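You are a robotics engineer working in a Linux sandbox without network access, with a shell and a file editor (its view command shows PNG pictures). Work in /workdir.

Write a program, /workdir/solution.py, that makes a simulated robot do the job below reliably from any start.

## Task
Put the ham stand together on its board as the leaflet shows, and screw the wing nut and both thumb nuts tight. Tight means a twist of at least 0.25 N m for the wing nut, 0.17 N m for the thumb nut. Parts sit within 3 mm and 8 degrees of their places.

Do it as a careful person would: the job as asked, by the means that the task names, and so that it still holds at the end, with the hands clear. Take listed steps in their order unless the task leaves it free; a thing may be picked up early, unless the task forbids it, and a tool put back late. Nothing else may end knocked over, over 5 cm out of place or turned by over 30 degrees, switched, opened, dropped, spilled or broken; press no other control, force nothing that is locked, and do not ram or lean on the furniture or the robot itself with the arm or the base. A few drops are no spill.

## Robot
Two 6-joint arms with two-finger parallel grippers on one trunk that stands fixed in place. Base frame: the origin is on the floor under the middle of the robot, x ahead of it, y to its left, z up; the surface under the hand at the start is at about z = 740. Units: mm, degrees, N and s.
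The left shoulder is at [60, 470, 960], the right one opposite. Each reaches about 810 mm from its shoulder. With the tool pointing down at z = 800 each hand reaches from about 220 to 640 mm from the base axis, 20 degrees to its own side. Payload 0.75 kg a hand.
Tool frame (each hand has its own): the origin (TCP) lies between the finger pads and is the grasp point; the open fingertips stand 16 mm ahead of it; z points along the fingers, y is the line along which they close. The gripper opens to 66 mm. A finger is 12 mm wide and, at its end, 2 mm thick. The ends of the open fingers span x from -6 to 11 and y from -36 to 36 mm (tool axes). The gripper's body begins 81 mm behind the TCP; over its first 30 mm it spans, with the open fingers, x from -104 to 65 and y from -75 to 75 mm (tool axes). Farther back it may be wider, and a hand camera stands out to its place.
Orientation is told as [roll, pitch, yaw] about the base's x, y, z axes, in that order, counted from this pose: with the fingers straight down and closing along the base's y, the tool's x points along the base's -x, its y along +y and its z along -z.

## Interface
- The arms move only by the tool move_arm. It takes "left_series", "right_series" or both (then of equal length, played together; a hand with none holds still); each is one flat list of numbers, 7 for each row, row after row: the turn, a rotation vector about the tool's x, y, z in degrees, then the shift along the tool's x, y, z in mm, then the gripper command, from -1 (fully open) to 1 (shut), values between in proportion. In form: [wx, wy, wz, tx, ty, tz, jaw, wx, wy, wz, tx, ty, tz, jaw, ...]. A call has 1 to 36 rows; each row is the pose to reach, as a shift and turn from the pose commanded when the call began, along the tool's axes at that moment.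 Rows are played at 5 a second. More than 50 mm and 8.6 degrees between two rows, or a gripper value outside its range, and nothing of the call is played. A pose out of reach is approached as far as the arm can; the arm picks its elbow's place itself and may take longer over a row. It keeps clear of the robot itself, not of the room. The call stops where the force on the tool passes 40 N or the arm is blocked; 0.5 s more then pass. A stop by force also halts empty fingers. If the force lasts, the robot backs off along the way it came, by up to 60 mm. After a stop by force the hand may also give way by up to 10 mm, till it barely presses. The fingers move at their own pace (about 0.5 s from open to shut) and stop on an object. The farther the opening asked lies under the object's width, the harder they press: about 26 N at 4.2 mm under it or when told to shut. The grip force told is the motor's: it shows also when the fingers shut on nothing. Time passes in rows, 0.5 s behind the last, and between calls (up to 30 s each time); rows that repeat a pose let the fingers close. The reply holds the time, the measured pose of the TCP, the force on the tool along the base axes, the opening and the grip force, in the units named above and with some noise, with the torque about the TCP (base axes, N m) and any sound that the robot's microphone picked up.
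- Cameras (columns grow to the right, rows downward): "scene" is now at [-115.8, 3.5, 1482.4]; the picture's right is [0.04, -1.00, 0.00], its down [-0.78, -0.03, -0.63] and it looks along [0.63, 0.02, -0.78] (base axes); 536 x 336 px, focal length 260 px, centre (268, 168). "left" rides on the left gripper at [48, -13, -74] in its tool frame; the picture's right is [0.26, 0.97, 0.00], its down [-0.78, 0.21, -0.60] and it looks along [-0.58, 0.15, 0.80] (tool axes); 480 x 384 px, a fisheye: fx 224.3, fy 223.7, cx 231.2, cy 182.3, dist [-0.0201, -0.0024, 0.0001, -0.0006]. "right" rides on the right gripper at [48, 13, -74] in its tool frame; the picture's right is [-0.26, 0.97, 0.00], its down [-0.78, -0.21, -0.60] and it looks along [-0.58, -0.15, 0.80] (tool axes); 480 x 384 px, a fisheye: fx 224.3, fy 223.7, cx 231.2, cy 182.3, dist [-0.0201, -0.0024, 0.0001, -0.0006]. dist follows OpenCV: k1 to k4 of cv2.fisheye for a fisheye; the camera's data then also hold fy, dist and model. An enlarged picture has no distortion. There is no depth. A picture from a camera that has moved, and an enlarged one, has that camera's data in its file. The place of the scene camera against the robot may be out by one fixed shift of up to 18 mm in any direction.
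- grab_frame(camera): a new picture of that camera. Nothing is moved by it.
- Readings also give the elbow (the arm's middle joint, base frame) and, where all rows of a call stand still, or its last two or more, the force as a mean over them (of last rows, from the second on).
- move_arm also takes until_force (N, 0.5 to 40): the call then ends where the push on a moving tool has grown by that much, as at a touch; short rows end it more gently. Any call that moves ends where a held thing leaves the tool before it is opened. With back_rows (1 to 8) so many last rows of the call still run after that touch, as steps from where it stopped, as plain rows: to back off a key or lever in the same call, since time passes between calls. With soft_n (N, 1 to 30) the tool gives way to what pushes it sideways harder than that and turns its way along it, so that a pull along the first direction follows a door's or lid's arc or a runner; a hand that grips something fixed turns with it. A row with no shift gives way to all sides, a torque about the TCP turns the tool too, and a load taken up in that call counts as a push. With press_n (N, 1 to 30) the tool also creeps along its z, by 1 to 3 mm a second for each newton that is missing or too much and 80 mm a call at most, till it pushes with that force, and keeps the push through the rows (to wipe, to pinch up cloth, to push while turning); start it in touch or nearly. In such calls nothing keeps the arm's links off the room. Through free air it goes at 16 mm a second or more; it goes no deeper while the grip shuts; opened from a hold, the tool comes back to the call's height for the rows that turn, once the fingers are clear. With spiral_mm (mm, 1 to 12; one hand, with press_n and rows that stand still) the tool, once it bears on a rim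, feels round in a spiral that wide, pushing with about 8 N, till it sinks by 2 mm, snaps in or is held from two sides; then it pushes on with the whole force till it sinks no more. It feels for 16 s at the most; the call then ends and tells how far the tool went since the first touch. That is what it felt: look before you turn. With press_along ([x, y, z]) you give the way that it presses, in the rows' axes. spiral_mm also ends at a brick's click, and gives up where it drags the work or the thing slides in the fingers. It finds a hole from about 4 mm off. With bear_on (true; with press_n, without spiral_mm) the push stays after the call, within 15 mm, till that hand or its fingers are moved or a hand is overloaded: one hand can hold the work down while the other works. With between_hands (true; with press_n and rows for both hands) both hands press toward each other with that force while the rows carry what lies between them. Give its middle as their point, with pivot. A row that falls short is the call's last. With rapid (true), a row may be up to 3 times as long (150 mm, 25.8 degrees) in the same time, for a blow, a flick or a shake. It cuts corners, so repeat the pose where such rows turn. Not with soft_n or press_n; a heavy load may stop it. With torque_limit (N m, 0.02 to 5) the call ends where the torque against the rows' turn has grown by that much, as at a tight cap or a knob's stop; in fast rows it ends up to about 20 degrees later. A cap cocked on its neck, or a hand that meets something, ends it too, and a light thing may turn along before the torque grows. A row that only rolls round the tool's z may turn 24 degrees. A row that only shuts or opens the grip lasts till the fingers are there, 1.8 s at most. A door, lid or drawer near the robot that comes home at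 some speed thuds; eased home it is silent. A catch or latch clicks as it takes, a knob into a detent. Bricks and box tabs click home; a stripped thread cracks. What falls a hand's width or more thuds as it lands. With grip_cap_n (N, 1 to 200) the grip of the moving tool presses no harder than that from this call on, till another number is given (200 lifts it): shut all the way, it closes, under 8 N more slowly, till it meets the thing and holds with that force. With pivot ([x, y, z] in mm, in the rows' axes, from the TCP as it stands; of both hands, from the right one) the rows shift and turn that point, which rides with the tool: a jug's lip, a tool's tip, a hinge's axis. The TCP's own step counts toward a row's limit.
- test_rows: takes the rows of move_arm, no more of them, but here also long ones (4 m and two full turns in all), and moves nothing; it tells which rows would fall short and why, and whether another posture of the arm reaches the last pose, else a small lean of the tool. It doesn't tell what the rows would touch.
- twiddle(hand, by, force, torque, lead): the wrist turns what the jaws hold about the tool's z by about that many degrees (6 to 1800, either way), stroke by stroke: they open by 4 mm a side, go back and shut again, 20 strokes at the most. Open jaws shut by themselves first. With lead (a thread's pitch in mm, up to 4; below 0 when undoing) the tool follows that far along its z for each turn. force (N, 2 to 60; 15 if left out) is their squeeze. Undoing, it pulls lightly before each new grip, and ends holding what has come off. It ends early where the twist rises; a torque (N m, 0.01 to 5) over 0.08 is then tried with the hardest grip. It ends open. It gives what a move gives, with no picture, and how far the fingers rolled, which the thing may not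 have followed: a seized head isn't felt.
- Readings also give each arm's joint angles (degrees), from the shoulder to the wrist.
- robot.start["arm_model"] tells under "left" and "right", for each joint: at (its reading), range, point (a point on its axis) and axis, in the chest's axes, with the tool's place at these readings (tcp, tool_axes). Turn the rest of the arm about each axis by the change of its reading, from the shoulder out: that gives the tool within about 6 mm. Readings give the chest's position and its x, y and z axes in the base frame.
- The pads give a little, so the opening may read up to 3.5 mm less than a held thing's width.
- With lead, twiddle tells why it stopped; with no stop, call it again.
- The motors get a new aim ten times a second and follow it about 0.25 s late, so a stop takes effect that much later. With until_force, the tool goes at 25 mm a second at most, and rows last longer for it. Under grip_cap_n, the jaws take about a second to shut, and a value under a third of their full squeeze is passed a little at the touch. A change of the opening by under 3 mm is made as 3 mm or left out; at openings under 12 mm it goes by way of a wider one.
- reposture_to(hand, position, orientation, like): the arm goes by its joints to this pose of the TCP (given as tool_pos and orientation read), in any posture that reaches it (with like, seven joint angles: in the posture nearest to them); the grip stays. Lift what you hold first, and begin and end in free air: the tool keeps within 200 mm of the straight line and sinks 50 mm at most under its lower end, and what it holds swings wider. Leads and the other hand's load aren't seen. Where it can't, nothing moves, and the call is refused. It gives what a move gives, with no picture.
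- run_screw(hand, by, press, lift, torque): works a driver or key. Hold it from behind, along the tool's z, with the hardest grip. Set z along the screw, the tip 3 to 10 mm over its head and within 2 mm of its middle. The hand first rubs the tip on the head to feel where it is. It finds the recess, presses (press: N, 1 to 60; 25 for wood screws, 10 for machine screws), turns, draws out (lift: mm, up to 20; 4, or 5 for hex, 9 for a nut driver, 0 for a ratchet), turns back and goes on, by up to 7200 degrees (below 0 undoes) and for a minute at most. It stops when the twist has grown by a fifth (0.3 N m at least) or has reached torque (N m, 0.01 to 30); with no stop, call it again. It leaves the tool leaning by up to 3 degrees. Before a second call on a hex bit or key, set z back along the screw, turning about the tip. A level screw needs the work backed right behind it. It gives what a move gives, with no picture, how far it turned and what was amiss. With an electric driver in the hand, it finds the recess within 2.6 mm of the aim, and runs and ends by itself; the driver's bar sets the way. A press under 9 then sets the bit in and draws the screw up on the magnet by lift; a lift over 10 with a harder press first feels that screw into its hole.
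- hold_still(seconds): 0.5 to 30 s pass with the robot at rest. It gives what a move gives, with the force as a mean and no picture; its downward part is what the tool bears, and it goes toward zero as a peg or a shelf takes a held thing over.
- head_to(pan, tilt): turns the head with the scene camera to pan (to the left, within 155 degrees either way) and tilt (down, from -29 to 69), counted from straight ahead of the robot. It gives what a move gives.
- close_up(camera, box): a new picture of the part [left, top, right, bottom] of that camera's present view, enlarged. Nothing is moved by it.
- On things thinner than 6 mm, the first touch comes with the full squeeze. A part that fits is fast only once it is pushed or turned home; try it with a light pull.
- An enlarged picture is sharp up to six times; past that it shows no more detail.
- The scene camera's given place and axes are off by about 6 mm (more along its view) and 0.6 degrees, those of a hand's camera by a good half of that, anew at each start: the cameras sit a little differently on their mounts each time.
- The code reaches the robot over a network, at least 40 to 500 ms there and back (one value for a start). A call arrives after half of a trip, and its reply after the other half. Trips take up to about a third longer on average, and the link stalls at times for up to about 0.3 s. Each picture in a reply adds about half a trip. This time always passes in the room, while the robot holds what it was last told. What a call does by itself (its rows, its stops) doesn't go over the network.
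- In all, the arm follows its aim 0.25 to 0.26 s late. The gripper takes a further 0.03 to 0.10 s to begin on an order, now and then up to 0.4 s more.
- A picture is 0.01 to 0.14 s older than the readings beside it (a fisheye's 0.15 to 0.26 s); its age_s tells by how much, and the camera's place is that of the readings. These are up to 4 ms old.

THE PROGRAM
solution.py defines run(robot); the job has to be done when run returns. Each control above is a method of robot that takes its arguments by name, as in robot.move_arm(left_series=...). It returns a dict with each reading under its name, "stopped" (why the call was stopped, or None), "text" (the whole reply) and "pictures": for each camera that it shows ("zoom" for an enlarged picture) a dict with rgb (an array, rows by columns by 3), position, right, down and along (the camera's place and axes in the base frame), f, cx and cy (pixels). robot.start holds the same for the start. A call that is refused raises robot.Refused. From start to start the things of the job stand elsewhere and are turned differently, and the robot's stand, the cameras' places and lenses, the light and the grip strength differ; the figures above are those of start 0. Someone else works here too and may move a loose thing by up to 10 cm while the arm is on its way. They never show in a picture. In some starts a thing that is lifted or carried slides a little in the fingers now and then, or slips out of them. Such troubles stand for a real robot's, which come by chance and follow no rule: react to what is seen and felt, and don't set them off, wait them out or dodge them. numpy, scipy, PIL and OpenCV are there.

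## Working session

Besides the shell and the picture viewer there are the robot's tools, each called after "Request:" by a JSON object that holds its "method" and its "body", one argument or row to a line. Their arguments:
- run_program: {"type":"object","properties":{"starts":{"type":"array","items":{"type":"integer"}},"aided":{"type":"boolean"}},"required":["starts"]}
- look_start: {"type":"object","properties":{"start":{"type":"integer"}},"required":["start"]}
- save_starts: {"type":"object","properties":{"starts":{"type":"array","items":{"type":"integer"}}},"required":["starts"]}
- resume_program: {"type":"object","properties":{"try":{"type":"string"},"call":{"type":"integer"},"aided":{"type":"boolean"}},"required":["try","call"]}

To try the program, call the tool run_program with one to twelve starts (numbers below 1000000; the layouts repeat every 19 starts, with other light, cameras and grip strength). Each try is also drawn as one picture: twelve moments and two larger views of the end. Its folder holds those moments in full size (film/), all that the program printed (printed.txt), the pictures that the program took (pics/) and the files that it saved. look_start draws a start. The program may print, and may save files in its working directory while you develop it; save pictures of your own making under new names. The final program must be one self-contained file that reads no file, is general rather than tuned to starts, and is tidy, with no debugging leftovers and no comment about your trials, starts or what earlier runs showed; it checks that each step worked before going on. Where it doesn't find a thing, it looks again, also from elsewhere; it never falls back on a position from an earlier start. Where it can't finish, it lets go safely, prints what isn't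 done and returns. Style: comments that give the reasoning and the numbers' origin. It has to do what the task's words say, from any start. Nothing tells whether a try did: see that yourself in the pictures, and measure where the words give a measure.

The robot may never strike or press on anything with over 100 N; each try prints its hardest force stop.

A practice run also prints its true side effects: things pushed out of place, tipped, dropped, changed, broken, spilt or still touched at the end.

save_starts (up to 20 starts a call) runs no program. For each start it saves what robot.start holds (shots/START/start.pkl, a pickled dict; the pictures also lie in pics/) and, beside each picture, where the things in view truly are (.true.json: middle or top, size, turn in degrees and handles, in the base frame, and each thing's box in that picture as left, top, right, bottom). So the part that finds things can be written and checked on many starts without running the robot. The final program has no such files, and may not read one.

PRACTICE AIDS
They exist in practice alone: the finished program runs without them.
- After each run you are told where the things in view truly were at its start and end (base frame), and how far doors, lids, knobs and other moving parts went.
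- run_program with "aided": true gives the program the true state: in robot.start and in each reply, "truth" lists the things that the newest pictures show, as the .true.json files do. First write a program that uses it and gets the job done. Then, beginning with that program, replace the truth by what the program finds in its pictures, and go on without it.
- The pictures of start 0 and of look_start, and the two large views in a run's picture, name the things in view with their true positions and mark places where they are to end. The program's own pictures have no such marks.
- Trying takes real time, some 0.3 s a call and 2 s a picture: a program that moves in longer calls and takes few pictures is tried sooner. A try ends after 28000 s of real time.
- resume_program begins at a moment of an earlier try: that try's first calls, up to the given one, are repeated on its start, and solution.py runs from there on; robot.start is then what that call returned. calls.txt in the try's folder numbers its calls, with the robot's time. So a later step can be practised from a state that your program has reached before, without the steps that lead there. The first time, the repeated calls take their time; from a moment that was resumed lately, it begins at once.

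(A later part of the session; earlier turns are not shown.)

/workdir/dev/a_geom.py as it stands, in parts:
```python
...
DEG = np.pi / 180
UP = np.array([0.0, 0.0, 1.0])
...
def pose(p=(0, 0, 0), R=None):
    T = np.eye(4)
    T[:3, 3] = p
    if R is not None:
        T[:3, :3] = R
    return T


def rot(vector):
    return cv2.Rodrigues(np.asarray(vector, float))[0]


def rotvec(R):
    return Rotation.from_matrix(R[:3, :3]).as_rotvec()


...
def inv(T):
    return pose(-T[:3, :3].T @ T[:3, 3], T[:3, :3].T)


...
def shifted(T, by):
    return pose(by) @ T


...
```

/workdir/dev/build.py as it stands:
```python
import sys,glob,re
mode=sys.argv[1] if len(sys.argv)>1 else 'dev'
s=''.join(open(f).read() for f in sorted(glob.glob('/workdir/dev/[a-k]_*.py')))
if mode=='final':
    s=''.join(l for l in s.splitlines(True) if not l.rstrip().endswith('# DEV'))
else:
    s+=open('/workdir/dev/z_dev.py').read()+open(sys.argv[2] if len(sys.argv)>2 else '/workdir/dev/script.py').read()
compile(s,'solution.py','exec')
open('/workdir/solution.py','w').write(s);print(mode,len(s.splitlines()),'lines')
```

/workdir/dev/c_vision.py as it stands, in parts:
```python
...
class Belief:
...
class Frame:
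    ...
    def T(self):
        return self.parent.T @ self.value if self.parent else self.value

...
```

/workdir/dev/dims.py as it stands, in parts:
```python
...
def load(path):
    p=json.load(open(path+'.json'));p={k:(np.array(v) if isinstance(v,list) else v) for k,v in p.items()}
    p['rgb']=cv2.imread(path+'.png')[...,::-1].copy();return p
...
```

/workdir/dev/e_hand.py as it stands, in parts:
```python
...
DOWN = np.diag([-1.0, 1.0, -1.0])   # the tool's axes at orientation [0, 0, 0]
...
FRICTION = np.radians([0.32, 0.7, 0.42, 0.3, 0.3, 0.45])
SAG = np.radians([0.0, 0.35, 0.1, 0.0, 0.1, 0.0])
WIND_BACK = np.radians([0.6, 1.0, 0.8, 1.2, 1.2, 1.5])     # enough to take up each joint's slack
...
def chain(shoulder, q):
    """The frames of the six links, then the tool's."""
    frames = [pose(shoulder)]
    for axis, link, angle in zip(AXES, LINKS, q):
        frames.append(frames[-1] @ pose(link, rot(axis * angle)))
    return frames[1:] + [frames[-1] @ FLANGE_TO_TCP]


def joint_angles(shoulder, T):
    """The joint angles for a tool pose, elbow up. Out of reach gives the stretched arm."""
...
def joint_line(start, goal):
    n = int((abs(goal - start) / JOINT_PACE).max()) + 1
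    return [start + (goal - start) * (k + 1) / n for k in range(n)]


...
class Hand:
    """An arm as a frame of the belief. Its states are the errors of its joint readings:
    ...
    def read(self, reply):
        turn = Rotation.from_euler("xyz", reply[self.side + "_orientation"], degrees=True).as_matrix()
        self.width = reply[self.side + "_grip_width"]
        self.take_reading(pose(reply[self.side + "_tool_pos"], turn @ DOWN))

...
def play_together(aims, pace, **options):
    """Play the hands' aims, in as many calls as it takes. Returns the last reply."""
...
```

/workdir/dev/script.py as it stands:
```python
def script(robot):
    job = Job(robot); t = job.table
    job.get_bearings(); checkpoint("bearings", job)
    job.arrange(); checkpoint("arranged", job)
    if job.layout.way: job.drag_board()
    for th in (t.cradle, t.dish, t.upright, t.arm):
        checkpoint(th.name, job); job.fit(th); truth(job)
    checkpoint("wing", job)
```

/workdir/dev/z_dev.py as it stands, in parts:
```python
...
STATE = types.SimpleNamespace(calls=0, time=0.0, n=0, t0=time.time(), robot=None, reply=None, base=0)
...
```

Request:
{"method": "run_program", "body": {
  "starts": [0],
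  "aided": true
}}

```text
start 0: the program ran to its end; ended at 404 s after 162 calls; force stops 0; side effects: none; picture: runs/012_start0/film.png
truly, at the start (base frame, mm): ham stand board middle [524.0, -22.0, 844.0], turned -89.0 degrees; hip cradle middle [501.0, -389.0, 765.0], turned -91.0 degrees; drip dish middle [522.0, 312.0, 756.0], turned 92.0 degrees; dark upright middle [480.0, 446.0, 822.0], turned 76.0 degrees; stand arm middle [414.0, 368.0, 756.0], turned -86.0 degrees; hoof yoke middle [493.0, -315.0, 800.0], turned -90.0 degrees; clamp bar middle [318.0, -270.0, 746.0], turned -117.0 degrees; wing nut middle [489.0, 383.0, 756.0], turned 114.0 degrees; thumb nut middle [338.0, -369.0, 746.0], turned 136.0 degrees; thumb nut middle [486.0, -464.0, 752.0], turned -86.0 degrees; yoke tray middle [468.0, -390.0, 753.0], turned -90.0 degrees; upright tray middle [465.0, 362.0, 746.0], turned -86.0 degrees
truly, at the end (base frame, mm): ham stand board middle [485.0, -15.0, 844.0], turned -88.0 degrees; hip cradle middle [501.0, -389.0, 765.0], turned -91.0 degrees; drip dish middle [522.0, 312.0, 756.0], turned 92.0 degrees; dark upright middle [480.0, 446.0, 822.0], turned 76.0 degrees; stand arm middle [414.0, 368.0, 756.0], turned -86.0 degrees; hoof yoke middle [493.0, -315.0, 800.0], turned -90.0 degrees; clamp bar middle [395.0, 543.0, 746.0], turned 179.0 degrees; wing nut middle [489.0, 383.0, 756.0], turned 114.0 degrees; thumb nut middle [326.0, 483.0, 746.0], turned -38.0 degrees; thumb nut middle [327.0, 329.0, 746.0], turned -159.0 degrees; yoke tray middle [468.0, -390.0, 753.0], turned -90.0 degrees; upright tray middle [465.0, 362.0, 746.0], turned -86.0 degrees; ham stand leaflet middle [780.0, -17.0, 873.0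], turned -101.0 degrees; yellow t-shirt middle [741.0, 468.0, 777.0], its own corners (two of the hem, then the upper outer ends) [[738.0, 472.0, 769.0], [747.0, 463.0, 746.0], [762.0, 537.0, 746.0], [752.0, 388.0, 766.0]], the middle of its top edge [803.0, 472.0, 750.0], 21% lying open; white wash basket middle [748.0, 475.0, 780.0], turned 0.0 degrees
truly, parts that move: right hall console drawer slides from 0 (shut) to 125 (open) mm: 0 at the start, 0 to 0 on the way, 0 at the end
Traceback (most recent call last):
  File "solution.py", line 1940, in run
    script(robot)
    ~~~~~~^^^^^^^
  File "solution.py", line 1950, in script
    if job.layout.way: job.drag_board()
                       ~~~~~~~~~~~~~~^^
  File "solution.py", line 1739, in drag_board
    play_together({hand: hand.aims_along([hand.joints_for(T @ hold) for T in poses]) for hand, hold in holds.items()}, 12.0)
    ~~~~~~~~~~~~~^^^^^^^^^^^^^^^^^^^^^^^^^^^^^^^^^^^^^^^^^^^^^^^^^^^^^^^^^^^^^^^^^^^^^^^^^^^^^^^^^^^^^^^^^^^^^^^^^^^^^^^^^^^
  File "solution.py", line 1077, in play_together
    raise Stopped(reply["stopped"])
<run_path>.Stopped: stopped in row 11 (right hand): the held thing left the tool; the commanded pose is now the measured one

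end 162 calls 404.20 s 453 real
```

```bash
cd /workdir/runs/012_start0; ls | head -80 | tr '\n' ' '; head -75 log.txt | cut -c1-170; tail -42 log.txt | head -28| cut -c1-170; head -20 calls.txt
```

```text
calls.txt ck_arranged.pkl ck_bearings.pkl film film.png log.txt pics printed.txt solution.py v001.jpg v002.jpg v003.jpg v004.jpg v005.jpg v006.jpg v007.jpg v008.jpg v009.jpg v010.jpg v011.jpg v012.jpg v013.jpg v014.jpg v015.jpg v016.jpg v017.jpg v018.jpg v019.jpg v020.jpg v021.jpg v022.jpg v023.jpg v024.jpg v025.jpg v026.jpg v027.jpg v028.jpg v029.jpg v030.jpg v031.jpg v032.jpg v033.jpg v034.jpg v035.jpg v036.jpg v037.jpg v038.jpg v039.jpg v040.jpg v041.jpg v042.jpg    2    1.1     2     travel left [ 250.  560. 1100.] via 0
   3    8.4     7     travel right [ 250. -560. 1100.] via 0
  11   15.6    19     find board 0.87
  11   15.6    20     find tray 0.94
  11   15.6    20     find tray 0.93
  11   15.6    22     find upright 0.89
  11   15.6    23     find arm 0.97
  11   15.6    23     find dish 0.68
  11   15.6    26     find cradle 0.78
  11   15.6    29     find yoke 0.78
  11   15.6    30     find clamp bar 0.96
  11   15.6    37     find wing nut 0.76
  11   15.6    37     find thumb nut 0.98
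  11   15.6    38     find thumb nut 0.89
  11   15.6    38   ground 267.00 board [517.9 -13.4 740.1] -88.35
  11   15.6    38   checkpoint bearings 11
  11   15.6    40   fetch clamp bar right lean 12 w 20 cost 7.10 [ 314. -264.  740.] to [325.  75. 740.]
  11   15.6    40     travel right [ 316. -259.  805.] via 0
  13   46.0    63       v1 right 0.89 clamp bar:117:0.89 moved [5.21 3.93]
  14   48.9    66     arrive right [0.2 0.7 0.2] 0.20
  15   48.9    67       v2 right 0.96 clamp bar:227:0.96 moved [0.87 0.94]
  16   52.1    69     arrive right [ 0.1 -0.2  0.1] 0.65
  17   52.1    71       v3 right 0.88 clamp bar:217:0.88 moved [0.45 0.18]
  17   52.1    71     grasp clamp bar miss [-0.27  0.12  0.72] 0.71
  18   53.6    72     width 19.00 of 20
  20   55.8    76       v4 right 0.94 clamp bar:130:0.94 moved [1.19 1.16]
  20   55.8    76       in hand [ 2.5 -0.1 18.3]
  20   55.8    76     travel right [325.  69. 792.] via 0
  22   62.8    86       v5 right 0.95 clamp bar:125:0.95 moved [0.16 0.19]
  22   62.8    86       in hand [ 2.4 -0.1 18.4]
  23   65.8    90     arrive right [ 0.1 -1.7 -1.5] 0.32
  24   67.6    92     touch 0.00 [1.  4.2 4. ]
  27   71.2    96       v6 right 0.94 clamp bar:144:0.94 moved [5.16 0.91]
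  27   71.2    97   fetch clamp bar left lean 0 w 20 cost 4.30 [327.  78. 740.] to [400. 540. 740.]
  27   71.2    97     travel right [ 250. -560. 1100.] via 0
  29   80.3   104     travel left [327.  74. 806.] via 0
  31   88.2   111       v7 left 0.92 clamp bar:143:0.92 moved [6.33 3.03]
  32   91.5   113     arrive left [-0.2  1.2  0.2] 0.53
  33   91.5   114       v8 left 0.87 clamp bar:220:0.87 moved [2.82 2.17]
  34   94.6   116     arrive left [ 0.7 -0.7  0.5] 0.33
  35   97.4   119     arrive left [-0.6 -0.1  0.5] 0.29
  36   97.4   120       v9 left 0.86 clamp bar:223:0.86 moved [0.68 0.49]
  36   97.4   120     grasp clamp bar miss [-0.38  0.98  0.51] 0.25
  37   99.0   121     width 19.00 of 20
  39  101.2   125       v10 left 0.91 clamp bar:130:0.91 moved [5.45 0.93]
  39  101.2   125       in hand [ 4.3 -0.2 18.7]
  39  101.2   125     travel left [404. 540. 794.] via 2
  42  113.2   141       v11 left 0.85 clamp bar:142:0.85 moved [0.44 0.19]
  42  113.2   141       in hand [ 4.2 -0.2 18.4]
  43  115.9   144     arrive left [ 1.1 -1.7  0.2] 0.25
  44  117.5   146     touch 0.00 [-0.8 -0.6  0.1]
  45  118.4   147     touch -4.00 [-0.7 -0.4  3.8]
  46  119.4   148     touch -8.00 [-0.2 -0.1  7.5]
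  49  123.2   153       v12 left 0.86 clamp bar:124:0.86 moved [1.17 0.39]
  49  123.2   154   fetch thumb nut right lean 0 w 24 cost 5.10 [ 484. -457.  746.] to [310.  45. 740.]
  49  123.2   154     travel left [ 250.  560. 1100.] via 1
  50  129.7   158     travel right [ 485. -455.  812.] via 0
  52  135.3   164       v13 right 0.98 thumb nut:265:0.98 moved [9.24 1.19]
  53  138.6   166     arrive right [1.8 0.8 0.1] 0.11
  54  138.6   167       v14 right 0.98 thumb nut:309:0.98 moved [0.44 0.08]
  55  141.9   169     arrive right [-1.7 -1.7  0.3] 0.11
  56  145.3   172     arrive right [ 1.3 -0.1 -0. ] 0.46
  57  148.5   174     arrive right [-0.8 -0.6 -0.3] 0.14
  58  148.5   175       v15 right 0.99 thumb nut:310:0.99 moved [0.63 0.13]
  58  148.5   175     grasp thumb nut miss [-0.96 -0.38  0.3 ] 0.34
  59  150.0   177     width 22.40 of 24
  61  152.4   181       v16 right 1.00 thumb nut:189:1.00 moved [0.91 0.34]
  61  152.4   181       in hand [ 1.1  0.3 18.4]
  61  152.4   181     travel right [309.  44. 793.] via 1
  63  160.6   194       v17 right 0.97 thumb nut:188:0.97 moved [1.51 3.35]
  63  160.6   194       in hand [ 1.3  0.3 19.8]
  64  163.5   197     arrive right [ 1.8 -4.3 -3.5] 1.07
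  65  166.7   201     arrive right [ 1.2 -1.6 -0.4] 0.21
  66  168.5   203     touch 0.00 [1.3 4.7 3.3]
  67  169.9   205     touch -4.00 [1.2 5.2 5.4]
 134  328.3   383     arrive left [-2.  -1.9 -0.4] 0.59
 135  330.9   386     arrive left [ 1.6 -0.1  0.4] 0.48
 136  332.5   387     touch 0.00 [-0.3  0.3 -0.2]
 137  333.7   389     touch -4.00 [-0.4  0.4  2.8]
 138  334.7   390     touch -8.00 [0.2 0.3 5.3]
 141  338.2   394       v36 left 0.92 thumb nut:173:0.92 moved [2.38 0.3 ]
 141  338.2   394   checkpoint arranged 141
 141  338.2   394   drag [(55, np.float64(3.7)), (0, np.float64(1.9))] [354.  11. 740.] -88.35
 141  338.2   394     travel left [503. 141. 848.] via 2
 144  348.8   402       v37 left 0.62 board:87:0.62 moved [4.61 0.39]
 145  354.4   406     arrive left [ 0.4  2.  -0.5] 0.33
 146  354.4   406       v38 left 0.96 board:352:0.96 moved [4.13 0.7 ]
 147  362.3   411     arrive left [ 1.6  1.  -0.6] 0.39
 149  373.3   419     arrive left [ 0.4 -0.9  0.8] 0.40
 151  384.3   426     arrive left [ 0.3  0.7 -0.8] 0.42
 152  384.3   427       v39 left 0.77 board:102:0.77 moved [1.77 0.18]
 152  384.3   427     grasp board miss [ 0.44 -0.15  0.42] 0.30
 153  385.8   428     width 7.50 of 8
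 153  385.8   428     travel right [ 518. -207.  830.] via 0
 156  393.4   438       v40 right 0.68 board:127:0.68 moved [5.   0.86]
 157  396.2   442     arrive right [-1.9 -0.2  1.1] 0.58
 158  396.2   443       v41 right 0.94 board:45:0.94 moved [1.   0.21]
 159  399.6   447     arrive right [ 0.2 -0.3  0.3] 0.22
 160  399.6   448       v42 right 0.96 board:32:0.96 moved [0.37 0.12]
 160  399.6   448     grasp board miss [-0.81 -0.15  0.62] 0.25
 161  401.1   450     width 7.70 of 8
 162  404.2   453   STOPPED move_arm stopped in row 11 (right hand): the held thing left the tool; the commanded pose is now the measured one
 162  404.2   453 Traceback (most recent call last):
1 1.1 s head_to
2 1.2 s grab_frame
3 8.4 s move_arm
4 15.6 s move_arm
5 15.7 s grab_frame
6 15.8 s close_up
7 15.9 s close_up
8 16.0 s close_up
9 16.1 s close_up
10 16.2 s close_up
11 16.4 s close_up
12 46.0 s move_arm
13 46.0 s close_up
14 48.9 s move_arm
15 49.0 s close_up
16 52.1 s move_arm
17 52.2 s close_up
18 53.6 s move_arm
19 55.8 s move_arm
20 55.9 s close_up
```

View /workdir/runs/012_start0/film.png

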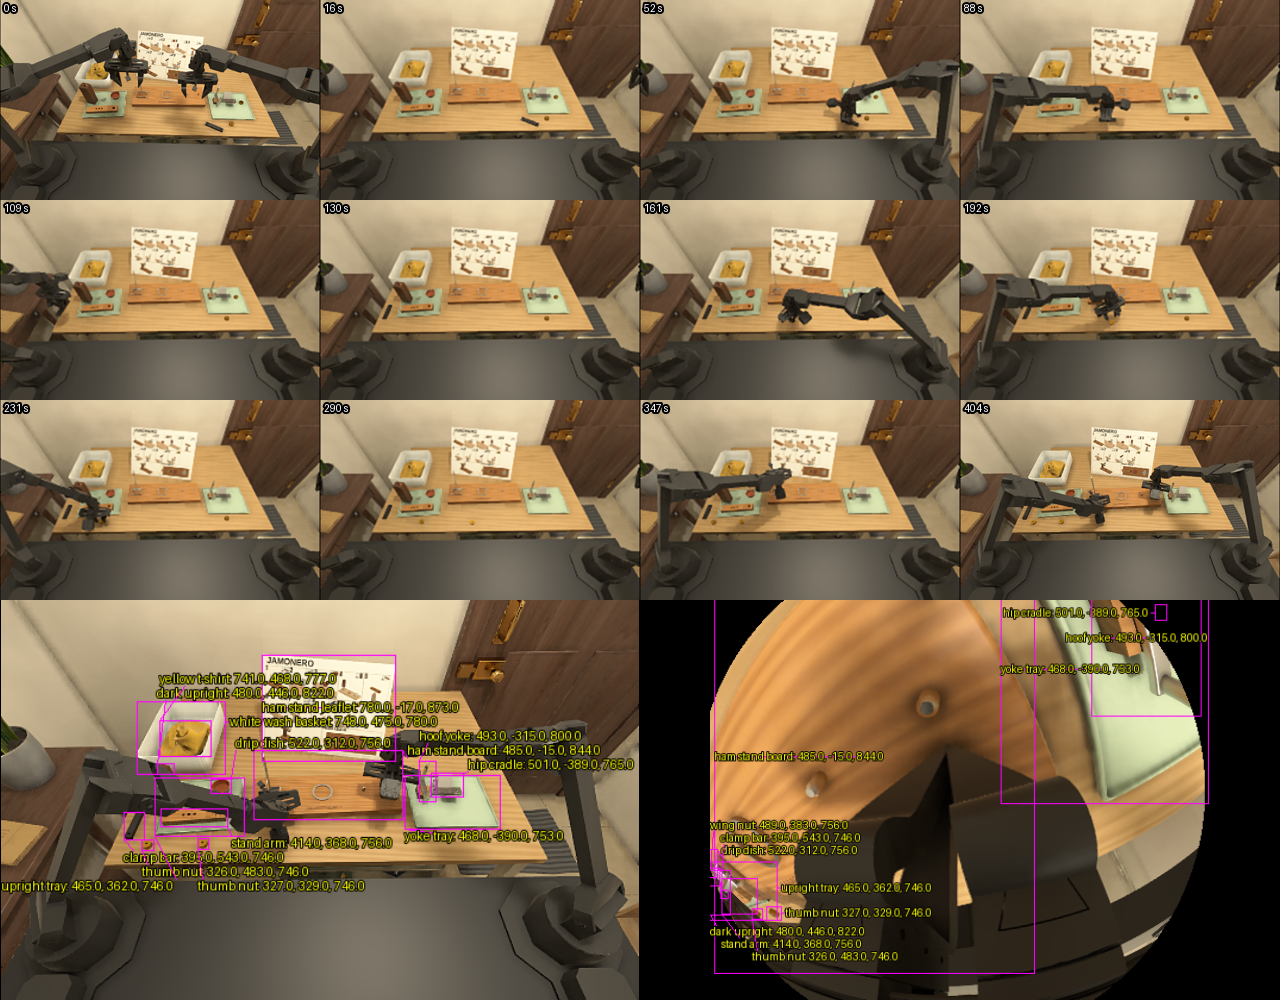

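```bash
cd /workdir
cat > dev/s_fric.py <<'E'
def script(robot):
    b = Belief(); hands = [Hand(robot, b, s) for s in ("left", "right")]
    rng = np.random.default_rng(0); log = []
    PROF = dict(cur=(1,1,.6,.3,.1,0,0), step=(1,1,0,0), lin=(1,1,.67,.33,0,0), big=(2,2,1.5,1,.5,0,0), slow=(1,1,.8,.6,.45,.3,.2,.1,.05,0,0), big2=(2,2,1,0,0))
    def go(qs):
        for h in hands: pass
        play_together({h: [chain(h.shoulder, q)[-1] for q in qs[h]] for h in hands}, 49.)
    def posture(h, r, az, z): return joint_angles(h.shoulder, pose(h.shoulder * (1,1,0) + (r*np.cos(az*DEG), -h.sign*r*np.sin(az*DEG), z), rot(UP*-h.sign*az*DEG) @ DOWN))
    first = {h: joint_angles(h.shoulder, shifted(h.T, UP*(1050-h.T[2,3]))) for h in hands}
    go({h: joint_line(h.q, first[h]) + joint_line(first[h], posture(h, 300, 0, 1050)) for h in hands})
    for (r, az, z), names in (((300, 0, 1000), ["lin"]), ((490, 20, 1010), list(PROF)), ((570, 20, 940), ["lin", "cur", "big"])):
        base = {h: posture(h, r, az, z) for h in hands}
        go({h: joint_line(h.q, base[h]) for h in hands})
        for name in names:
            for w in ((1,1,-1,1,-1,1), (-1,-1,1,-1,1,-1)):
                w = np.array(w)
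                for k in range(4):
                    tq = {h: base[h] + rng.uniform(-.2, .2, 6)*DEG for h in hands}
                    go({h: [tq[h] + w*FRICTION*(1 if i > 1 else -1) - SAG - w*WIND_BACK*s for i, s in enumerate(PROF[name])] for h in hands})
                    e = [(h.q - tq[h]) / DEG for h in hands]
                    e2 = None
                    if k == 3:
                        q0 = [h.q for h in hands]; robot.hold_still(seconds=2); [h.read(STATE.reply) for h in hands]; e2 = [(h.q - q) / DEG for h, q in zip(hands, q0)]
                    log.append((r, name, w[0], e, e2))
    pickle.dump(log, open("fr.pkl", "wb"))
E
python3 dev/build.py dev dev/s_fric.py
```

```text
dev 1970 lines
```

Request:
{"method": "run_program", "body": {
  "starts": [0,1]
}}

```text
start 0: the program ran to its end; ended at 220 s after 104 calls; force stops 0; side effects: none; picture: runs/013_start0/film.png
truly, at the start (base frame, mm): ham stand board middle [524.0, -22.0, 844.0], turned -89.0 degrees; hip cradle middle [501.0, -389.0, 765.0], turned -91.0 degrees; drip dish middle [522.0, 312.0, 756.0], turned 92.0 degrees; dark upright middle [480.0, 446.0, 822.0], turned 76.0 degrees; stand arm middle [414.0, 368.0, 756.0], turned -86.0 degrees; hoof yoke middle [493.0, -315.0, 800.0], turned -90.0 degrees; clamp bar middle [318.0, -270.0, 746.0], turned -117.0 degrees; wing nut middle [489.0, 383.0, 756.0], turned 114.0 degrees; thumb nut middle [338.0, -369.0, 746.0], turned 136.0 degrees; thumb nut middle [486.0, -464.0, 752.0], turned -86.0 degrees; yoke tray middle [468.0, -390.0, 753.0], turned -90.0 degrees; upright tray middle [465.0, 362.0, 746.0], turned -86.0 degrees
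truly, at the end (base frame, mm): ham stand board middle [524.0, -22.0, 844.0], turned -89.0 degrees; hip cradle middle [501.0, -389.0, 765.0], turned -91.0 degrees; drip dish middle [522.0, 312.0, 756.0], turned 92.0 degrees; dark upright middle [480.0, 446.0, 822.0], turned 76.0 degrees; stand arm middle [414.0, 368.0, 756.0], turned -86.0 degrees; hoof yoke middle [493.0, -315.0, 800.0], turned -90.0 degrees; clamp bar middle [318.0, -270.0, 746.0], turned -117.0 degrees; wing nut middle [489.0, 383.0, 756.0], turned 114.0 degrees; thumb nut middle [338.0, -369.0, 746.0], turned 136.0 degrees; thumb nut middle [486.0, -464.0, 752.0], turned -86.0 degrees; upright tray middle [465.0, 362.0, 746.0], turned -86.0 degrees; yoke tray middle [468.0, -390.0, 753.0], turned -90.0 degrees; yellow t-shirt middle [741.0, 468.0, 777.0], its own corners (two of the hem, then the upper outer ends) [[738.0, 472.0, 769.0], [747.0, 463.0, 746.0], [762.0, 537.0, 746.0], [752.0, 388.0, 766.0]], the middle of its top edge [803.0, 472.0, 750.0], 21% lying open; white wash basket middle [748.0, 475.0, 780.0], turned 0.0 degrees; ham stand leaflet middle [780.0, -17.0, 873.0], turned -101.0 degrees
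end 104 calls 220.10 s 171 real

start 1: the program ran to its end; ended at 228 s after 105 calls; force stops 0; side effects: none; picture: runs/013_start1/film.png
truly, at the start (base frame, mm): ham stand board middle [407.0, 99.0, 844.0], turned -88.0 degrees; hip cradle middle [392.0, -288.0, 765.0], turned 81.0 degrees; drip dish middle [413.0, 385.0, 756.0], turned -90.0 degrees; dark upright middle [418.0, 530.0, 822.0], turned -90.0 degrees; stand arm middle [318.0, 470.0, 756.0], turned -90.0 degrees; hoof yoke middle [393.0, -205.0, 800.0], turned -90.0 degrees; clamp bar middle [300.0, -230.0, 752.0], turned -90.0 degrees; wing nut middle [418.0, 455.0, 756.0], turned -90.0 degrees; thumb nut middle [481.0, -160.0, 746.0], turned 158.0 degrees; thumb nut middle [255.0, -372.0, 746.0], turned -147.0 degrees; yoke tray middle [368.0, -280.0, 753.0], turned -90.0 degrees; ham stand leaflet middle [686.0, 52.0, 873.0], turned -81.0 degrees; upright tray middle [368.0, 460.0, 746.0], turned -90.0 degrees
truly, at the end (base frame, mm): ham stand board middle [407.0, 99.0, 844.0], turned -88.0 degrees; hip cradle middle [392.0, -288.0, 765.0], turned 81.0 degrees; drip dish middle [413.0, 385.0, 756.0], turned -90.0 degrees; dark upright middle [418.0, 530.0, 822.0], turned -90.0 degrees; stand arm middle [318.0, 470.0, 756.0], turned -90.0 degrees; hoof yoke middle [393.0, -205.0, 800.0], turned -90.0 degrees; clamp bar middle [300.0, -230.0, 752.0], turned -90.0 degrees; wing nut middle [418.0, 455.0, 756.0], turned -90.0 degrees; thumb nut middle [481.0, -160.0, 746.0], turned 158.0 degrees; thumb nut middle [255.0, -372.0, 746.0], turned -147.0 degrees; ham stand leaflet middle [686.0, 52.0, 873.0], turned -81.0 degrees; yoke tray middle [368.0,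 -280.0, 753.0], turned -90.0 degrees; yellow t-shirt middle [641.0, 568.0, 777.0], its own corners (two of the hem, then the upper outer ends) [[638.0, 572.0, 769.0], [647.0, 563.0, 746.0], [663.0, 637.0, 746.0], [652.0, 488.0, 766.0]], the middle of its top edge [703.0, 572.0, 750.0], 21% lying open; upright tray middle [368.0, 460.0, 746.0], turned -90.0 degrees; white wash basket middle [648.0, 575.0, 780.0], turned 0.0 degrees
end 105 calls 228.20 s 187 real
```

```bash
cd /workdir; ls -l --time-style=full-iso runs/013_start*/fr.pkl runs/013_start*/log.txt runs/013_start*/solution.py; cat > /tmp/a.py <<'E'
import pickle,numpy as np,itertools
np.set_printoptions(precision=2,suppress=True,linewidth=200,formatter={'float':lambda x:f'{x:5.2f}'})
Ls=[pickle.load(open(f'runs/013_start{n}/fr.pkl','rb')) for n in(0,1)]
keys=list(dict.fromkeys((l[0],l[1]) for l in Ls[0]))
for k in keys:
    E=np.array([[[l[3] for l in L if l[:2]==k and l[2]==w] for w in(1,-1)] for L in Ls]) # start,w,rep,hand,joint
    sd=np.sqrt(E[:,:,1:].var(2,ddof=1).mean((0,1,2)));m=E[:,:,1:].mean(2)
    print(k,'sd',sd,'first',np.sqrt(((E[:,:,0]-m)**2).mean((0,1,2))),'creep',abs(np.array([l[4] for L in Ls for l in L if l[:2]==k and l[4] is not None])).max((0,1)))
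    if k[1]=='lin':
        for s in(0,1):
            for h in(0,1): print('    short by',-(m[s,0,h]-m[s,1,h])/2*[1,1,-1,1,-1,1],'bias',(m[s,0,h]+m[s,1,h])/2)
E
python3 /tmp/a.py
```

```text
-rw-r--r-- 1 agent agent 18522 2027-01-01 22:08:16.695013271 +0000 runs/013_start0/fr.pkl
-rw-r--r-- 1 agent agent    50 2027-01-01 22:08:16.695300702 +0000 runs/013_start0/log.txt
-rw-r--r-- 1 agent agent 93149 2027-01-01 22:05:24.540310304 +0000 runs/013_start0/solution.py
-rw-r--r-- 1 agent agent 18522 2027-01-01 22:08:31.935519382 +0000 runs/013_start1/fr.pkl
-rw-r--r-- 1 agent agent    50 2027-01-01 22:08:31.935949463 +0000 runs/013_start1/log.txt
-rw-r--r-- 1 agent agent 93149 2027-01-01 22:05:24.200464934 +0000 runs/013_start1/solution.py
(300, 'lin') sd [ 0.13  0.12  0.10  0.13  0.12  0.19] first [ 0.16  0.14  0.15  0.09  0.20  0.27] creep [ 0.08  0.08  0.16  0.00  0.20  0.04]
    short by [ 0.01 -0.31  0.03 -0.20 -0.20 -0.24] bias [ 0.41 -0.32  0.36 -1.06 -0.33  0.58]
    short by [ 0.01 -0.32  0.06 -0.15 -0.21 -0.03] bias [-0.45 -0.22  0.38  1.01 -0.30 -0.70]
    short by [ 0.02 -0.28 -0.01 -0.23 -0.35 -0.04] bias [ 0.16 -0.09 -0.03 -0.47 -0.01  0.24]
    short by [-0.15 -0.29  0.01 -0.24 -0.14 -0.31] bias [-0.82 -0.20  0.39  1.37 -0.29 -1.16]
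(490, 'cur') sd [ 0.07  0.18  0.25  0.13  0.19  0.19] first [ 0.05  0.16  0.26  0.13  0.27  0.17] creep [ 0.03  0.10  0.20  0.10  0.17  0.07]
(490, 'step') sd [ 0.12  0.21  0.32  0.09  0.27  0.15] first [ 0.11  0.31  0.57  0.16  0.35  0.12] creep [ 0.04  0.24  0.34  0.10  0.30  0.04]
(490, 'lin') sd [ 0.07  0.12  0.18  0.09  0.17  0.16] first [ 0.11  0.16  0.25  0.11  0.27  0.16] creep [ 0.06  0.10  0.19  0.00  0.15  0.04]
    short by [-0.05 -0.03 -0.00 -0.16 -0.20 -0.17] bias [ 0.25  0.16 -0.18 -0.63  0.03  0.13]
    short by [-0.07 -0.06 -0.12 -0.17 -0.08 -0.25] bias [-0.26  0.22 -0.15  0.68  0.10 -0.21]
    short by [-0.06 -0.09 -0.08 -0.21 -0.18 -0.17] bias [ 0.08  0.52 -0.69 -0.11  0.41  0.10]
    short by [-0.00  0.02  0.13 -0.12 -0.29 -0.16] bias [-0.38 -0.13  0.35  0.96 -0.19 -0.27]
(490, 'big') sd [ 0.09  0.13  0.27  0.08  0.22  0.10] first [ 0.13  0.14  0.35  0.22  0.21  0.13] creep [ 0.04  0.08  0.17  0.00  0.12  0.07]
(490, 'slow') sd [ 0.07  0.19  0.23  0.15  0.27  0.14] first [ 0.06  0.25  0.36  0.13  0.23  0.23] creep [ 0.04  0.14  0.16  0.10  0.13  0.12]
(490, 'big2') sd [ 0.08  0.21  0.33  0.08  0.23  0.15] first [ 0.14  0.26  0.33  0.14  0.25  0.19] creep [ 0.07  0.29  0.33  0.10  0.14  0.11]
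(570, 'lin') sd [ 0.04  0.36  0.64  0.08  0.45  0.12] first [ 0.07  0.27  0.65  0.09  0.49  0.16] creep [ 0.05  0.24  0.50  0.10  0.21  0.05]
    short by [-0.01 -0.04 -0.27 -0.13 -0.40 -0.10] bias [ 0.03  1.37 -2.30 -0.57  1.16 -0.03]
    short by [-0.09 -0.14 -0.56 -0.15 -0.09 -0.22] bias [-0.11  1.58 -2.37  0.66  1.09 -0.01]
    short by [-0.07 -0.23 -0.26 -0.13 -0.39 -0.20] bias [ 0.05  1.68 -3.14 -0.13  1.77  0.05]
    short by [-0.08 -0.04 -0.37 -0.14 -0.33 -0.17] bias [-0.26  0.71 -0.77  0.91  0.31  0.01]
(570, 'cur') sd [ 0.07  0.34  0.55  0.09  0.36  0.16] first [ 0.08  0.22  0.35  0.19  0.22  0.17] creep [ 0.04  0.24  0.47  0.10  0.30  0.06]
(570, 'big') sd [ 0.07  0.33  0.57  0.13  0.48  0.12] first [ 0.06  0.45  1.02  0.12  0.71  0.08] creep [ 0.04  0.16  0.35  0.00  0.19  0.10]
```

```bash
cd /workdir; cat > /tmp/a.py <<'E'
import pickle
for m in 'a_geom b_shapes c_vision d_table e_hand'.split(): exec(open(f'dev/{m}.py').read())
np.set_printoptions(precision=2,suppress=True,linewidth=200,formatter={'float':lambda x:f'{x:5.2f}'})
Ls=[pickle.load(open(f'runs/013_start{n}/fr.pkl','rb')) for n in(0,1)]
keys=list(dict.fromkeys((l[0],l[1]) for l in Ls[0]))
P={300:(0,1000),490:(20,1010),570:(20,940)}
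def cart(r,h,e):
    az,z=P[r];sg=(1,-1)[h];sh=np.array([0,0,960.]);T=pose((r*np.cos(az*DEG),-sg*r*np.sin(az*DEG),z),rot(UP*-sg*az*DEG)@DOWN);q=joint_angles(sh,T)
    D=inv(T)@chain(sh,q+e*DEG)[-1];return np.r_[D[:3,3],rotvec(D)/DEG]
for k in keys:
    E=np.array([[[[cart(k[0],h,l[3][h]) for h in(0,1)] for l in L if l[:2]==k and l[2]==w] for w in(1,-1)] for L in Ls]) # start,w,rep,hand,joint
    sd=np.sqrt(E[:,:,1:].var(2,ddof=1).mean((0,1,2)));m=E[:,:,1:].mean(2)
    print(k,'sd',sd,'first',np.sqrt(((E[:,:,0]-m)**2).mean((0,1,2))),'creep',abs(np.array([cart(k[0],h,l[4][h]) for L in Ls for l in L for h in(0,1) if l[:2]==k and l[4] is not None])).max(0)[:3])
    print('      half diff',((m[:,0]-m[:,1])/2).mean((0,1)),' bias',m.mean((0,1,2)))
E
python3 /tmp/a.py
```

```text
(300, 'lin') sd [ 0.59  0.63  0.47  0.13  0.12  0.12] first [ 0.64  0.72  0.36  0.09  0.18  0.19] creep [ 0.80  0.40  0.40]
      half diff [-0.89  0.83  1.69 -0.20  0.10  0.18]  bias [ 0.60 -0.19  0.29 -0.21 -0.17 -0.03]
(490, 'cur') sd [ 0.62  0.56  0.51  0.13  0.14  0.16] first [ 0.67  0.36  0.53  0.13  0.21  0.19] creep [ 0.42  0.57  0.40]
      half diff [-1.32  0.77 -0.09 -0.14 -0.25  0.11]  bias [-0.60 -0.11  1.11 -0.23  0.09  0.03]
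(490, 'step') sd [ 0.72  0.92  0.74  0.09  0.16  0.12] first [ 1.12  0.99  0.44  0.16  0.15  0.13] creep [ 0.63  0.42  0.50]
      half diff [-0.93  1.46 -0.07 -0.14 -0.21  0.08]  bias [-0.30 -0.11  1.25 -0.23  0.13  0.04]
(490, 'lin') sd [ 0.47  0.49  0.51  0.09  0.12  0.16] first [ 0.64  0.85  0.62  0.11  0.21  0.14] creep [ 0.39  0.50  0.20]
      half diff [-0.76  0.98  0.22 -0.17 -0.17  0.14]  bias [-0.41  0.13  0.76 -0.23  0.11  0.01]
(490, 'big') sd [ 0.45  0.59  0.62  0.08  0.12  0.08] first [ 0.85  0.72  0.86  0.22  0.15  0.08] creep [ 0.39  0.31  0.30]
      half diff [-0.93  0.88 -0.28 -0.17 -0.15  0.10]  bias [-0.47  0.08  1.01 -0.21  0.08  0.01]
(490, 'slow') sd [ 0.82  0.56  0.76  0.15  0.27  0.15] first [ 1.08  0.51  0.81  0.13  0.22  0.19] creep [ 0.42  0.32  0.70]
      half diff [-1.52  0.75 -0.48 -0.14 -0.40  0.10]  bias [-0.82  0.02  0.65 -0.23  0.11  0.03]
(490, 'big2') sd [ 0.69  0.69  0.48  0.08  0.14  0.11] first [ 1.11  0.82  0.73  0.14  0.18  0.10] creep [ 0.87  0.59  0.79]
      half diff [-0.73  1.51  0.30 -0.14 -0.18  0.10]  bias [-0.97  0.12  1.01 -0.21  0.13  0.02]
(570, 'lin') sd [ 0.83  0.28  2.35  0.07  0.27  0.13] first [ 0.77  0.62  1.75  0.08  0.26  0.18] creep [ 0.57  0.54  1.39]
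      half diff [-1.99  1.06 -0.76 -0.13 -0.55  0.09]  bias [-1.54  0.06  2.18 -0.22  0.27  0.04]
(570, 'cur') sd [ 0.75  0.55  1.31  0.09  0.18  0.15] first [ 0.79  0.79  1.52  0.19  0.21  0.21] creep [ 0.65  0.38  0.90]
      half diff [-1.83  0.93 -0.96 -0.17 -0.50  0.09]  bias [-1.21  0.31  2.53 -0.23  0.33 -0.00]
(570, 'big') sd [ 0.74  0.59  1.67  0.13  0.31  0.08] first [ 0.86  0.70  1.37  0.12  0.22  0.09] creep [ 0.45  0.38  1.11]
      half diff [-1.82  0.86 -1.47 -0.15 -0.48  0.08]  bias [-1.12  0.40  2.62 -0.25  0.37  0.00]
```

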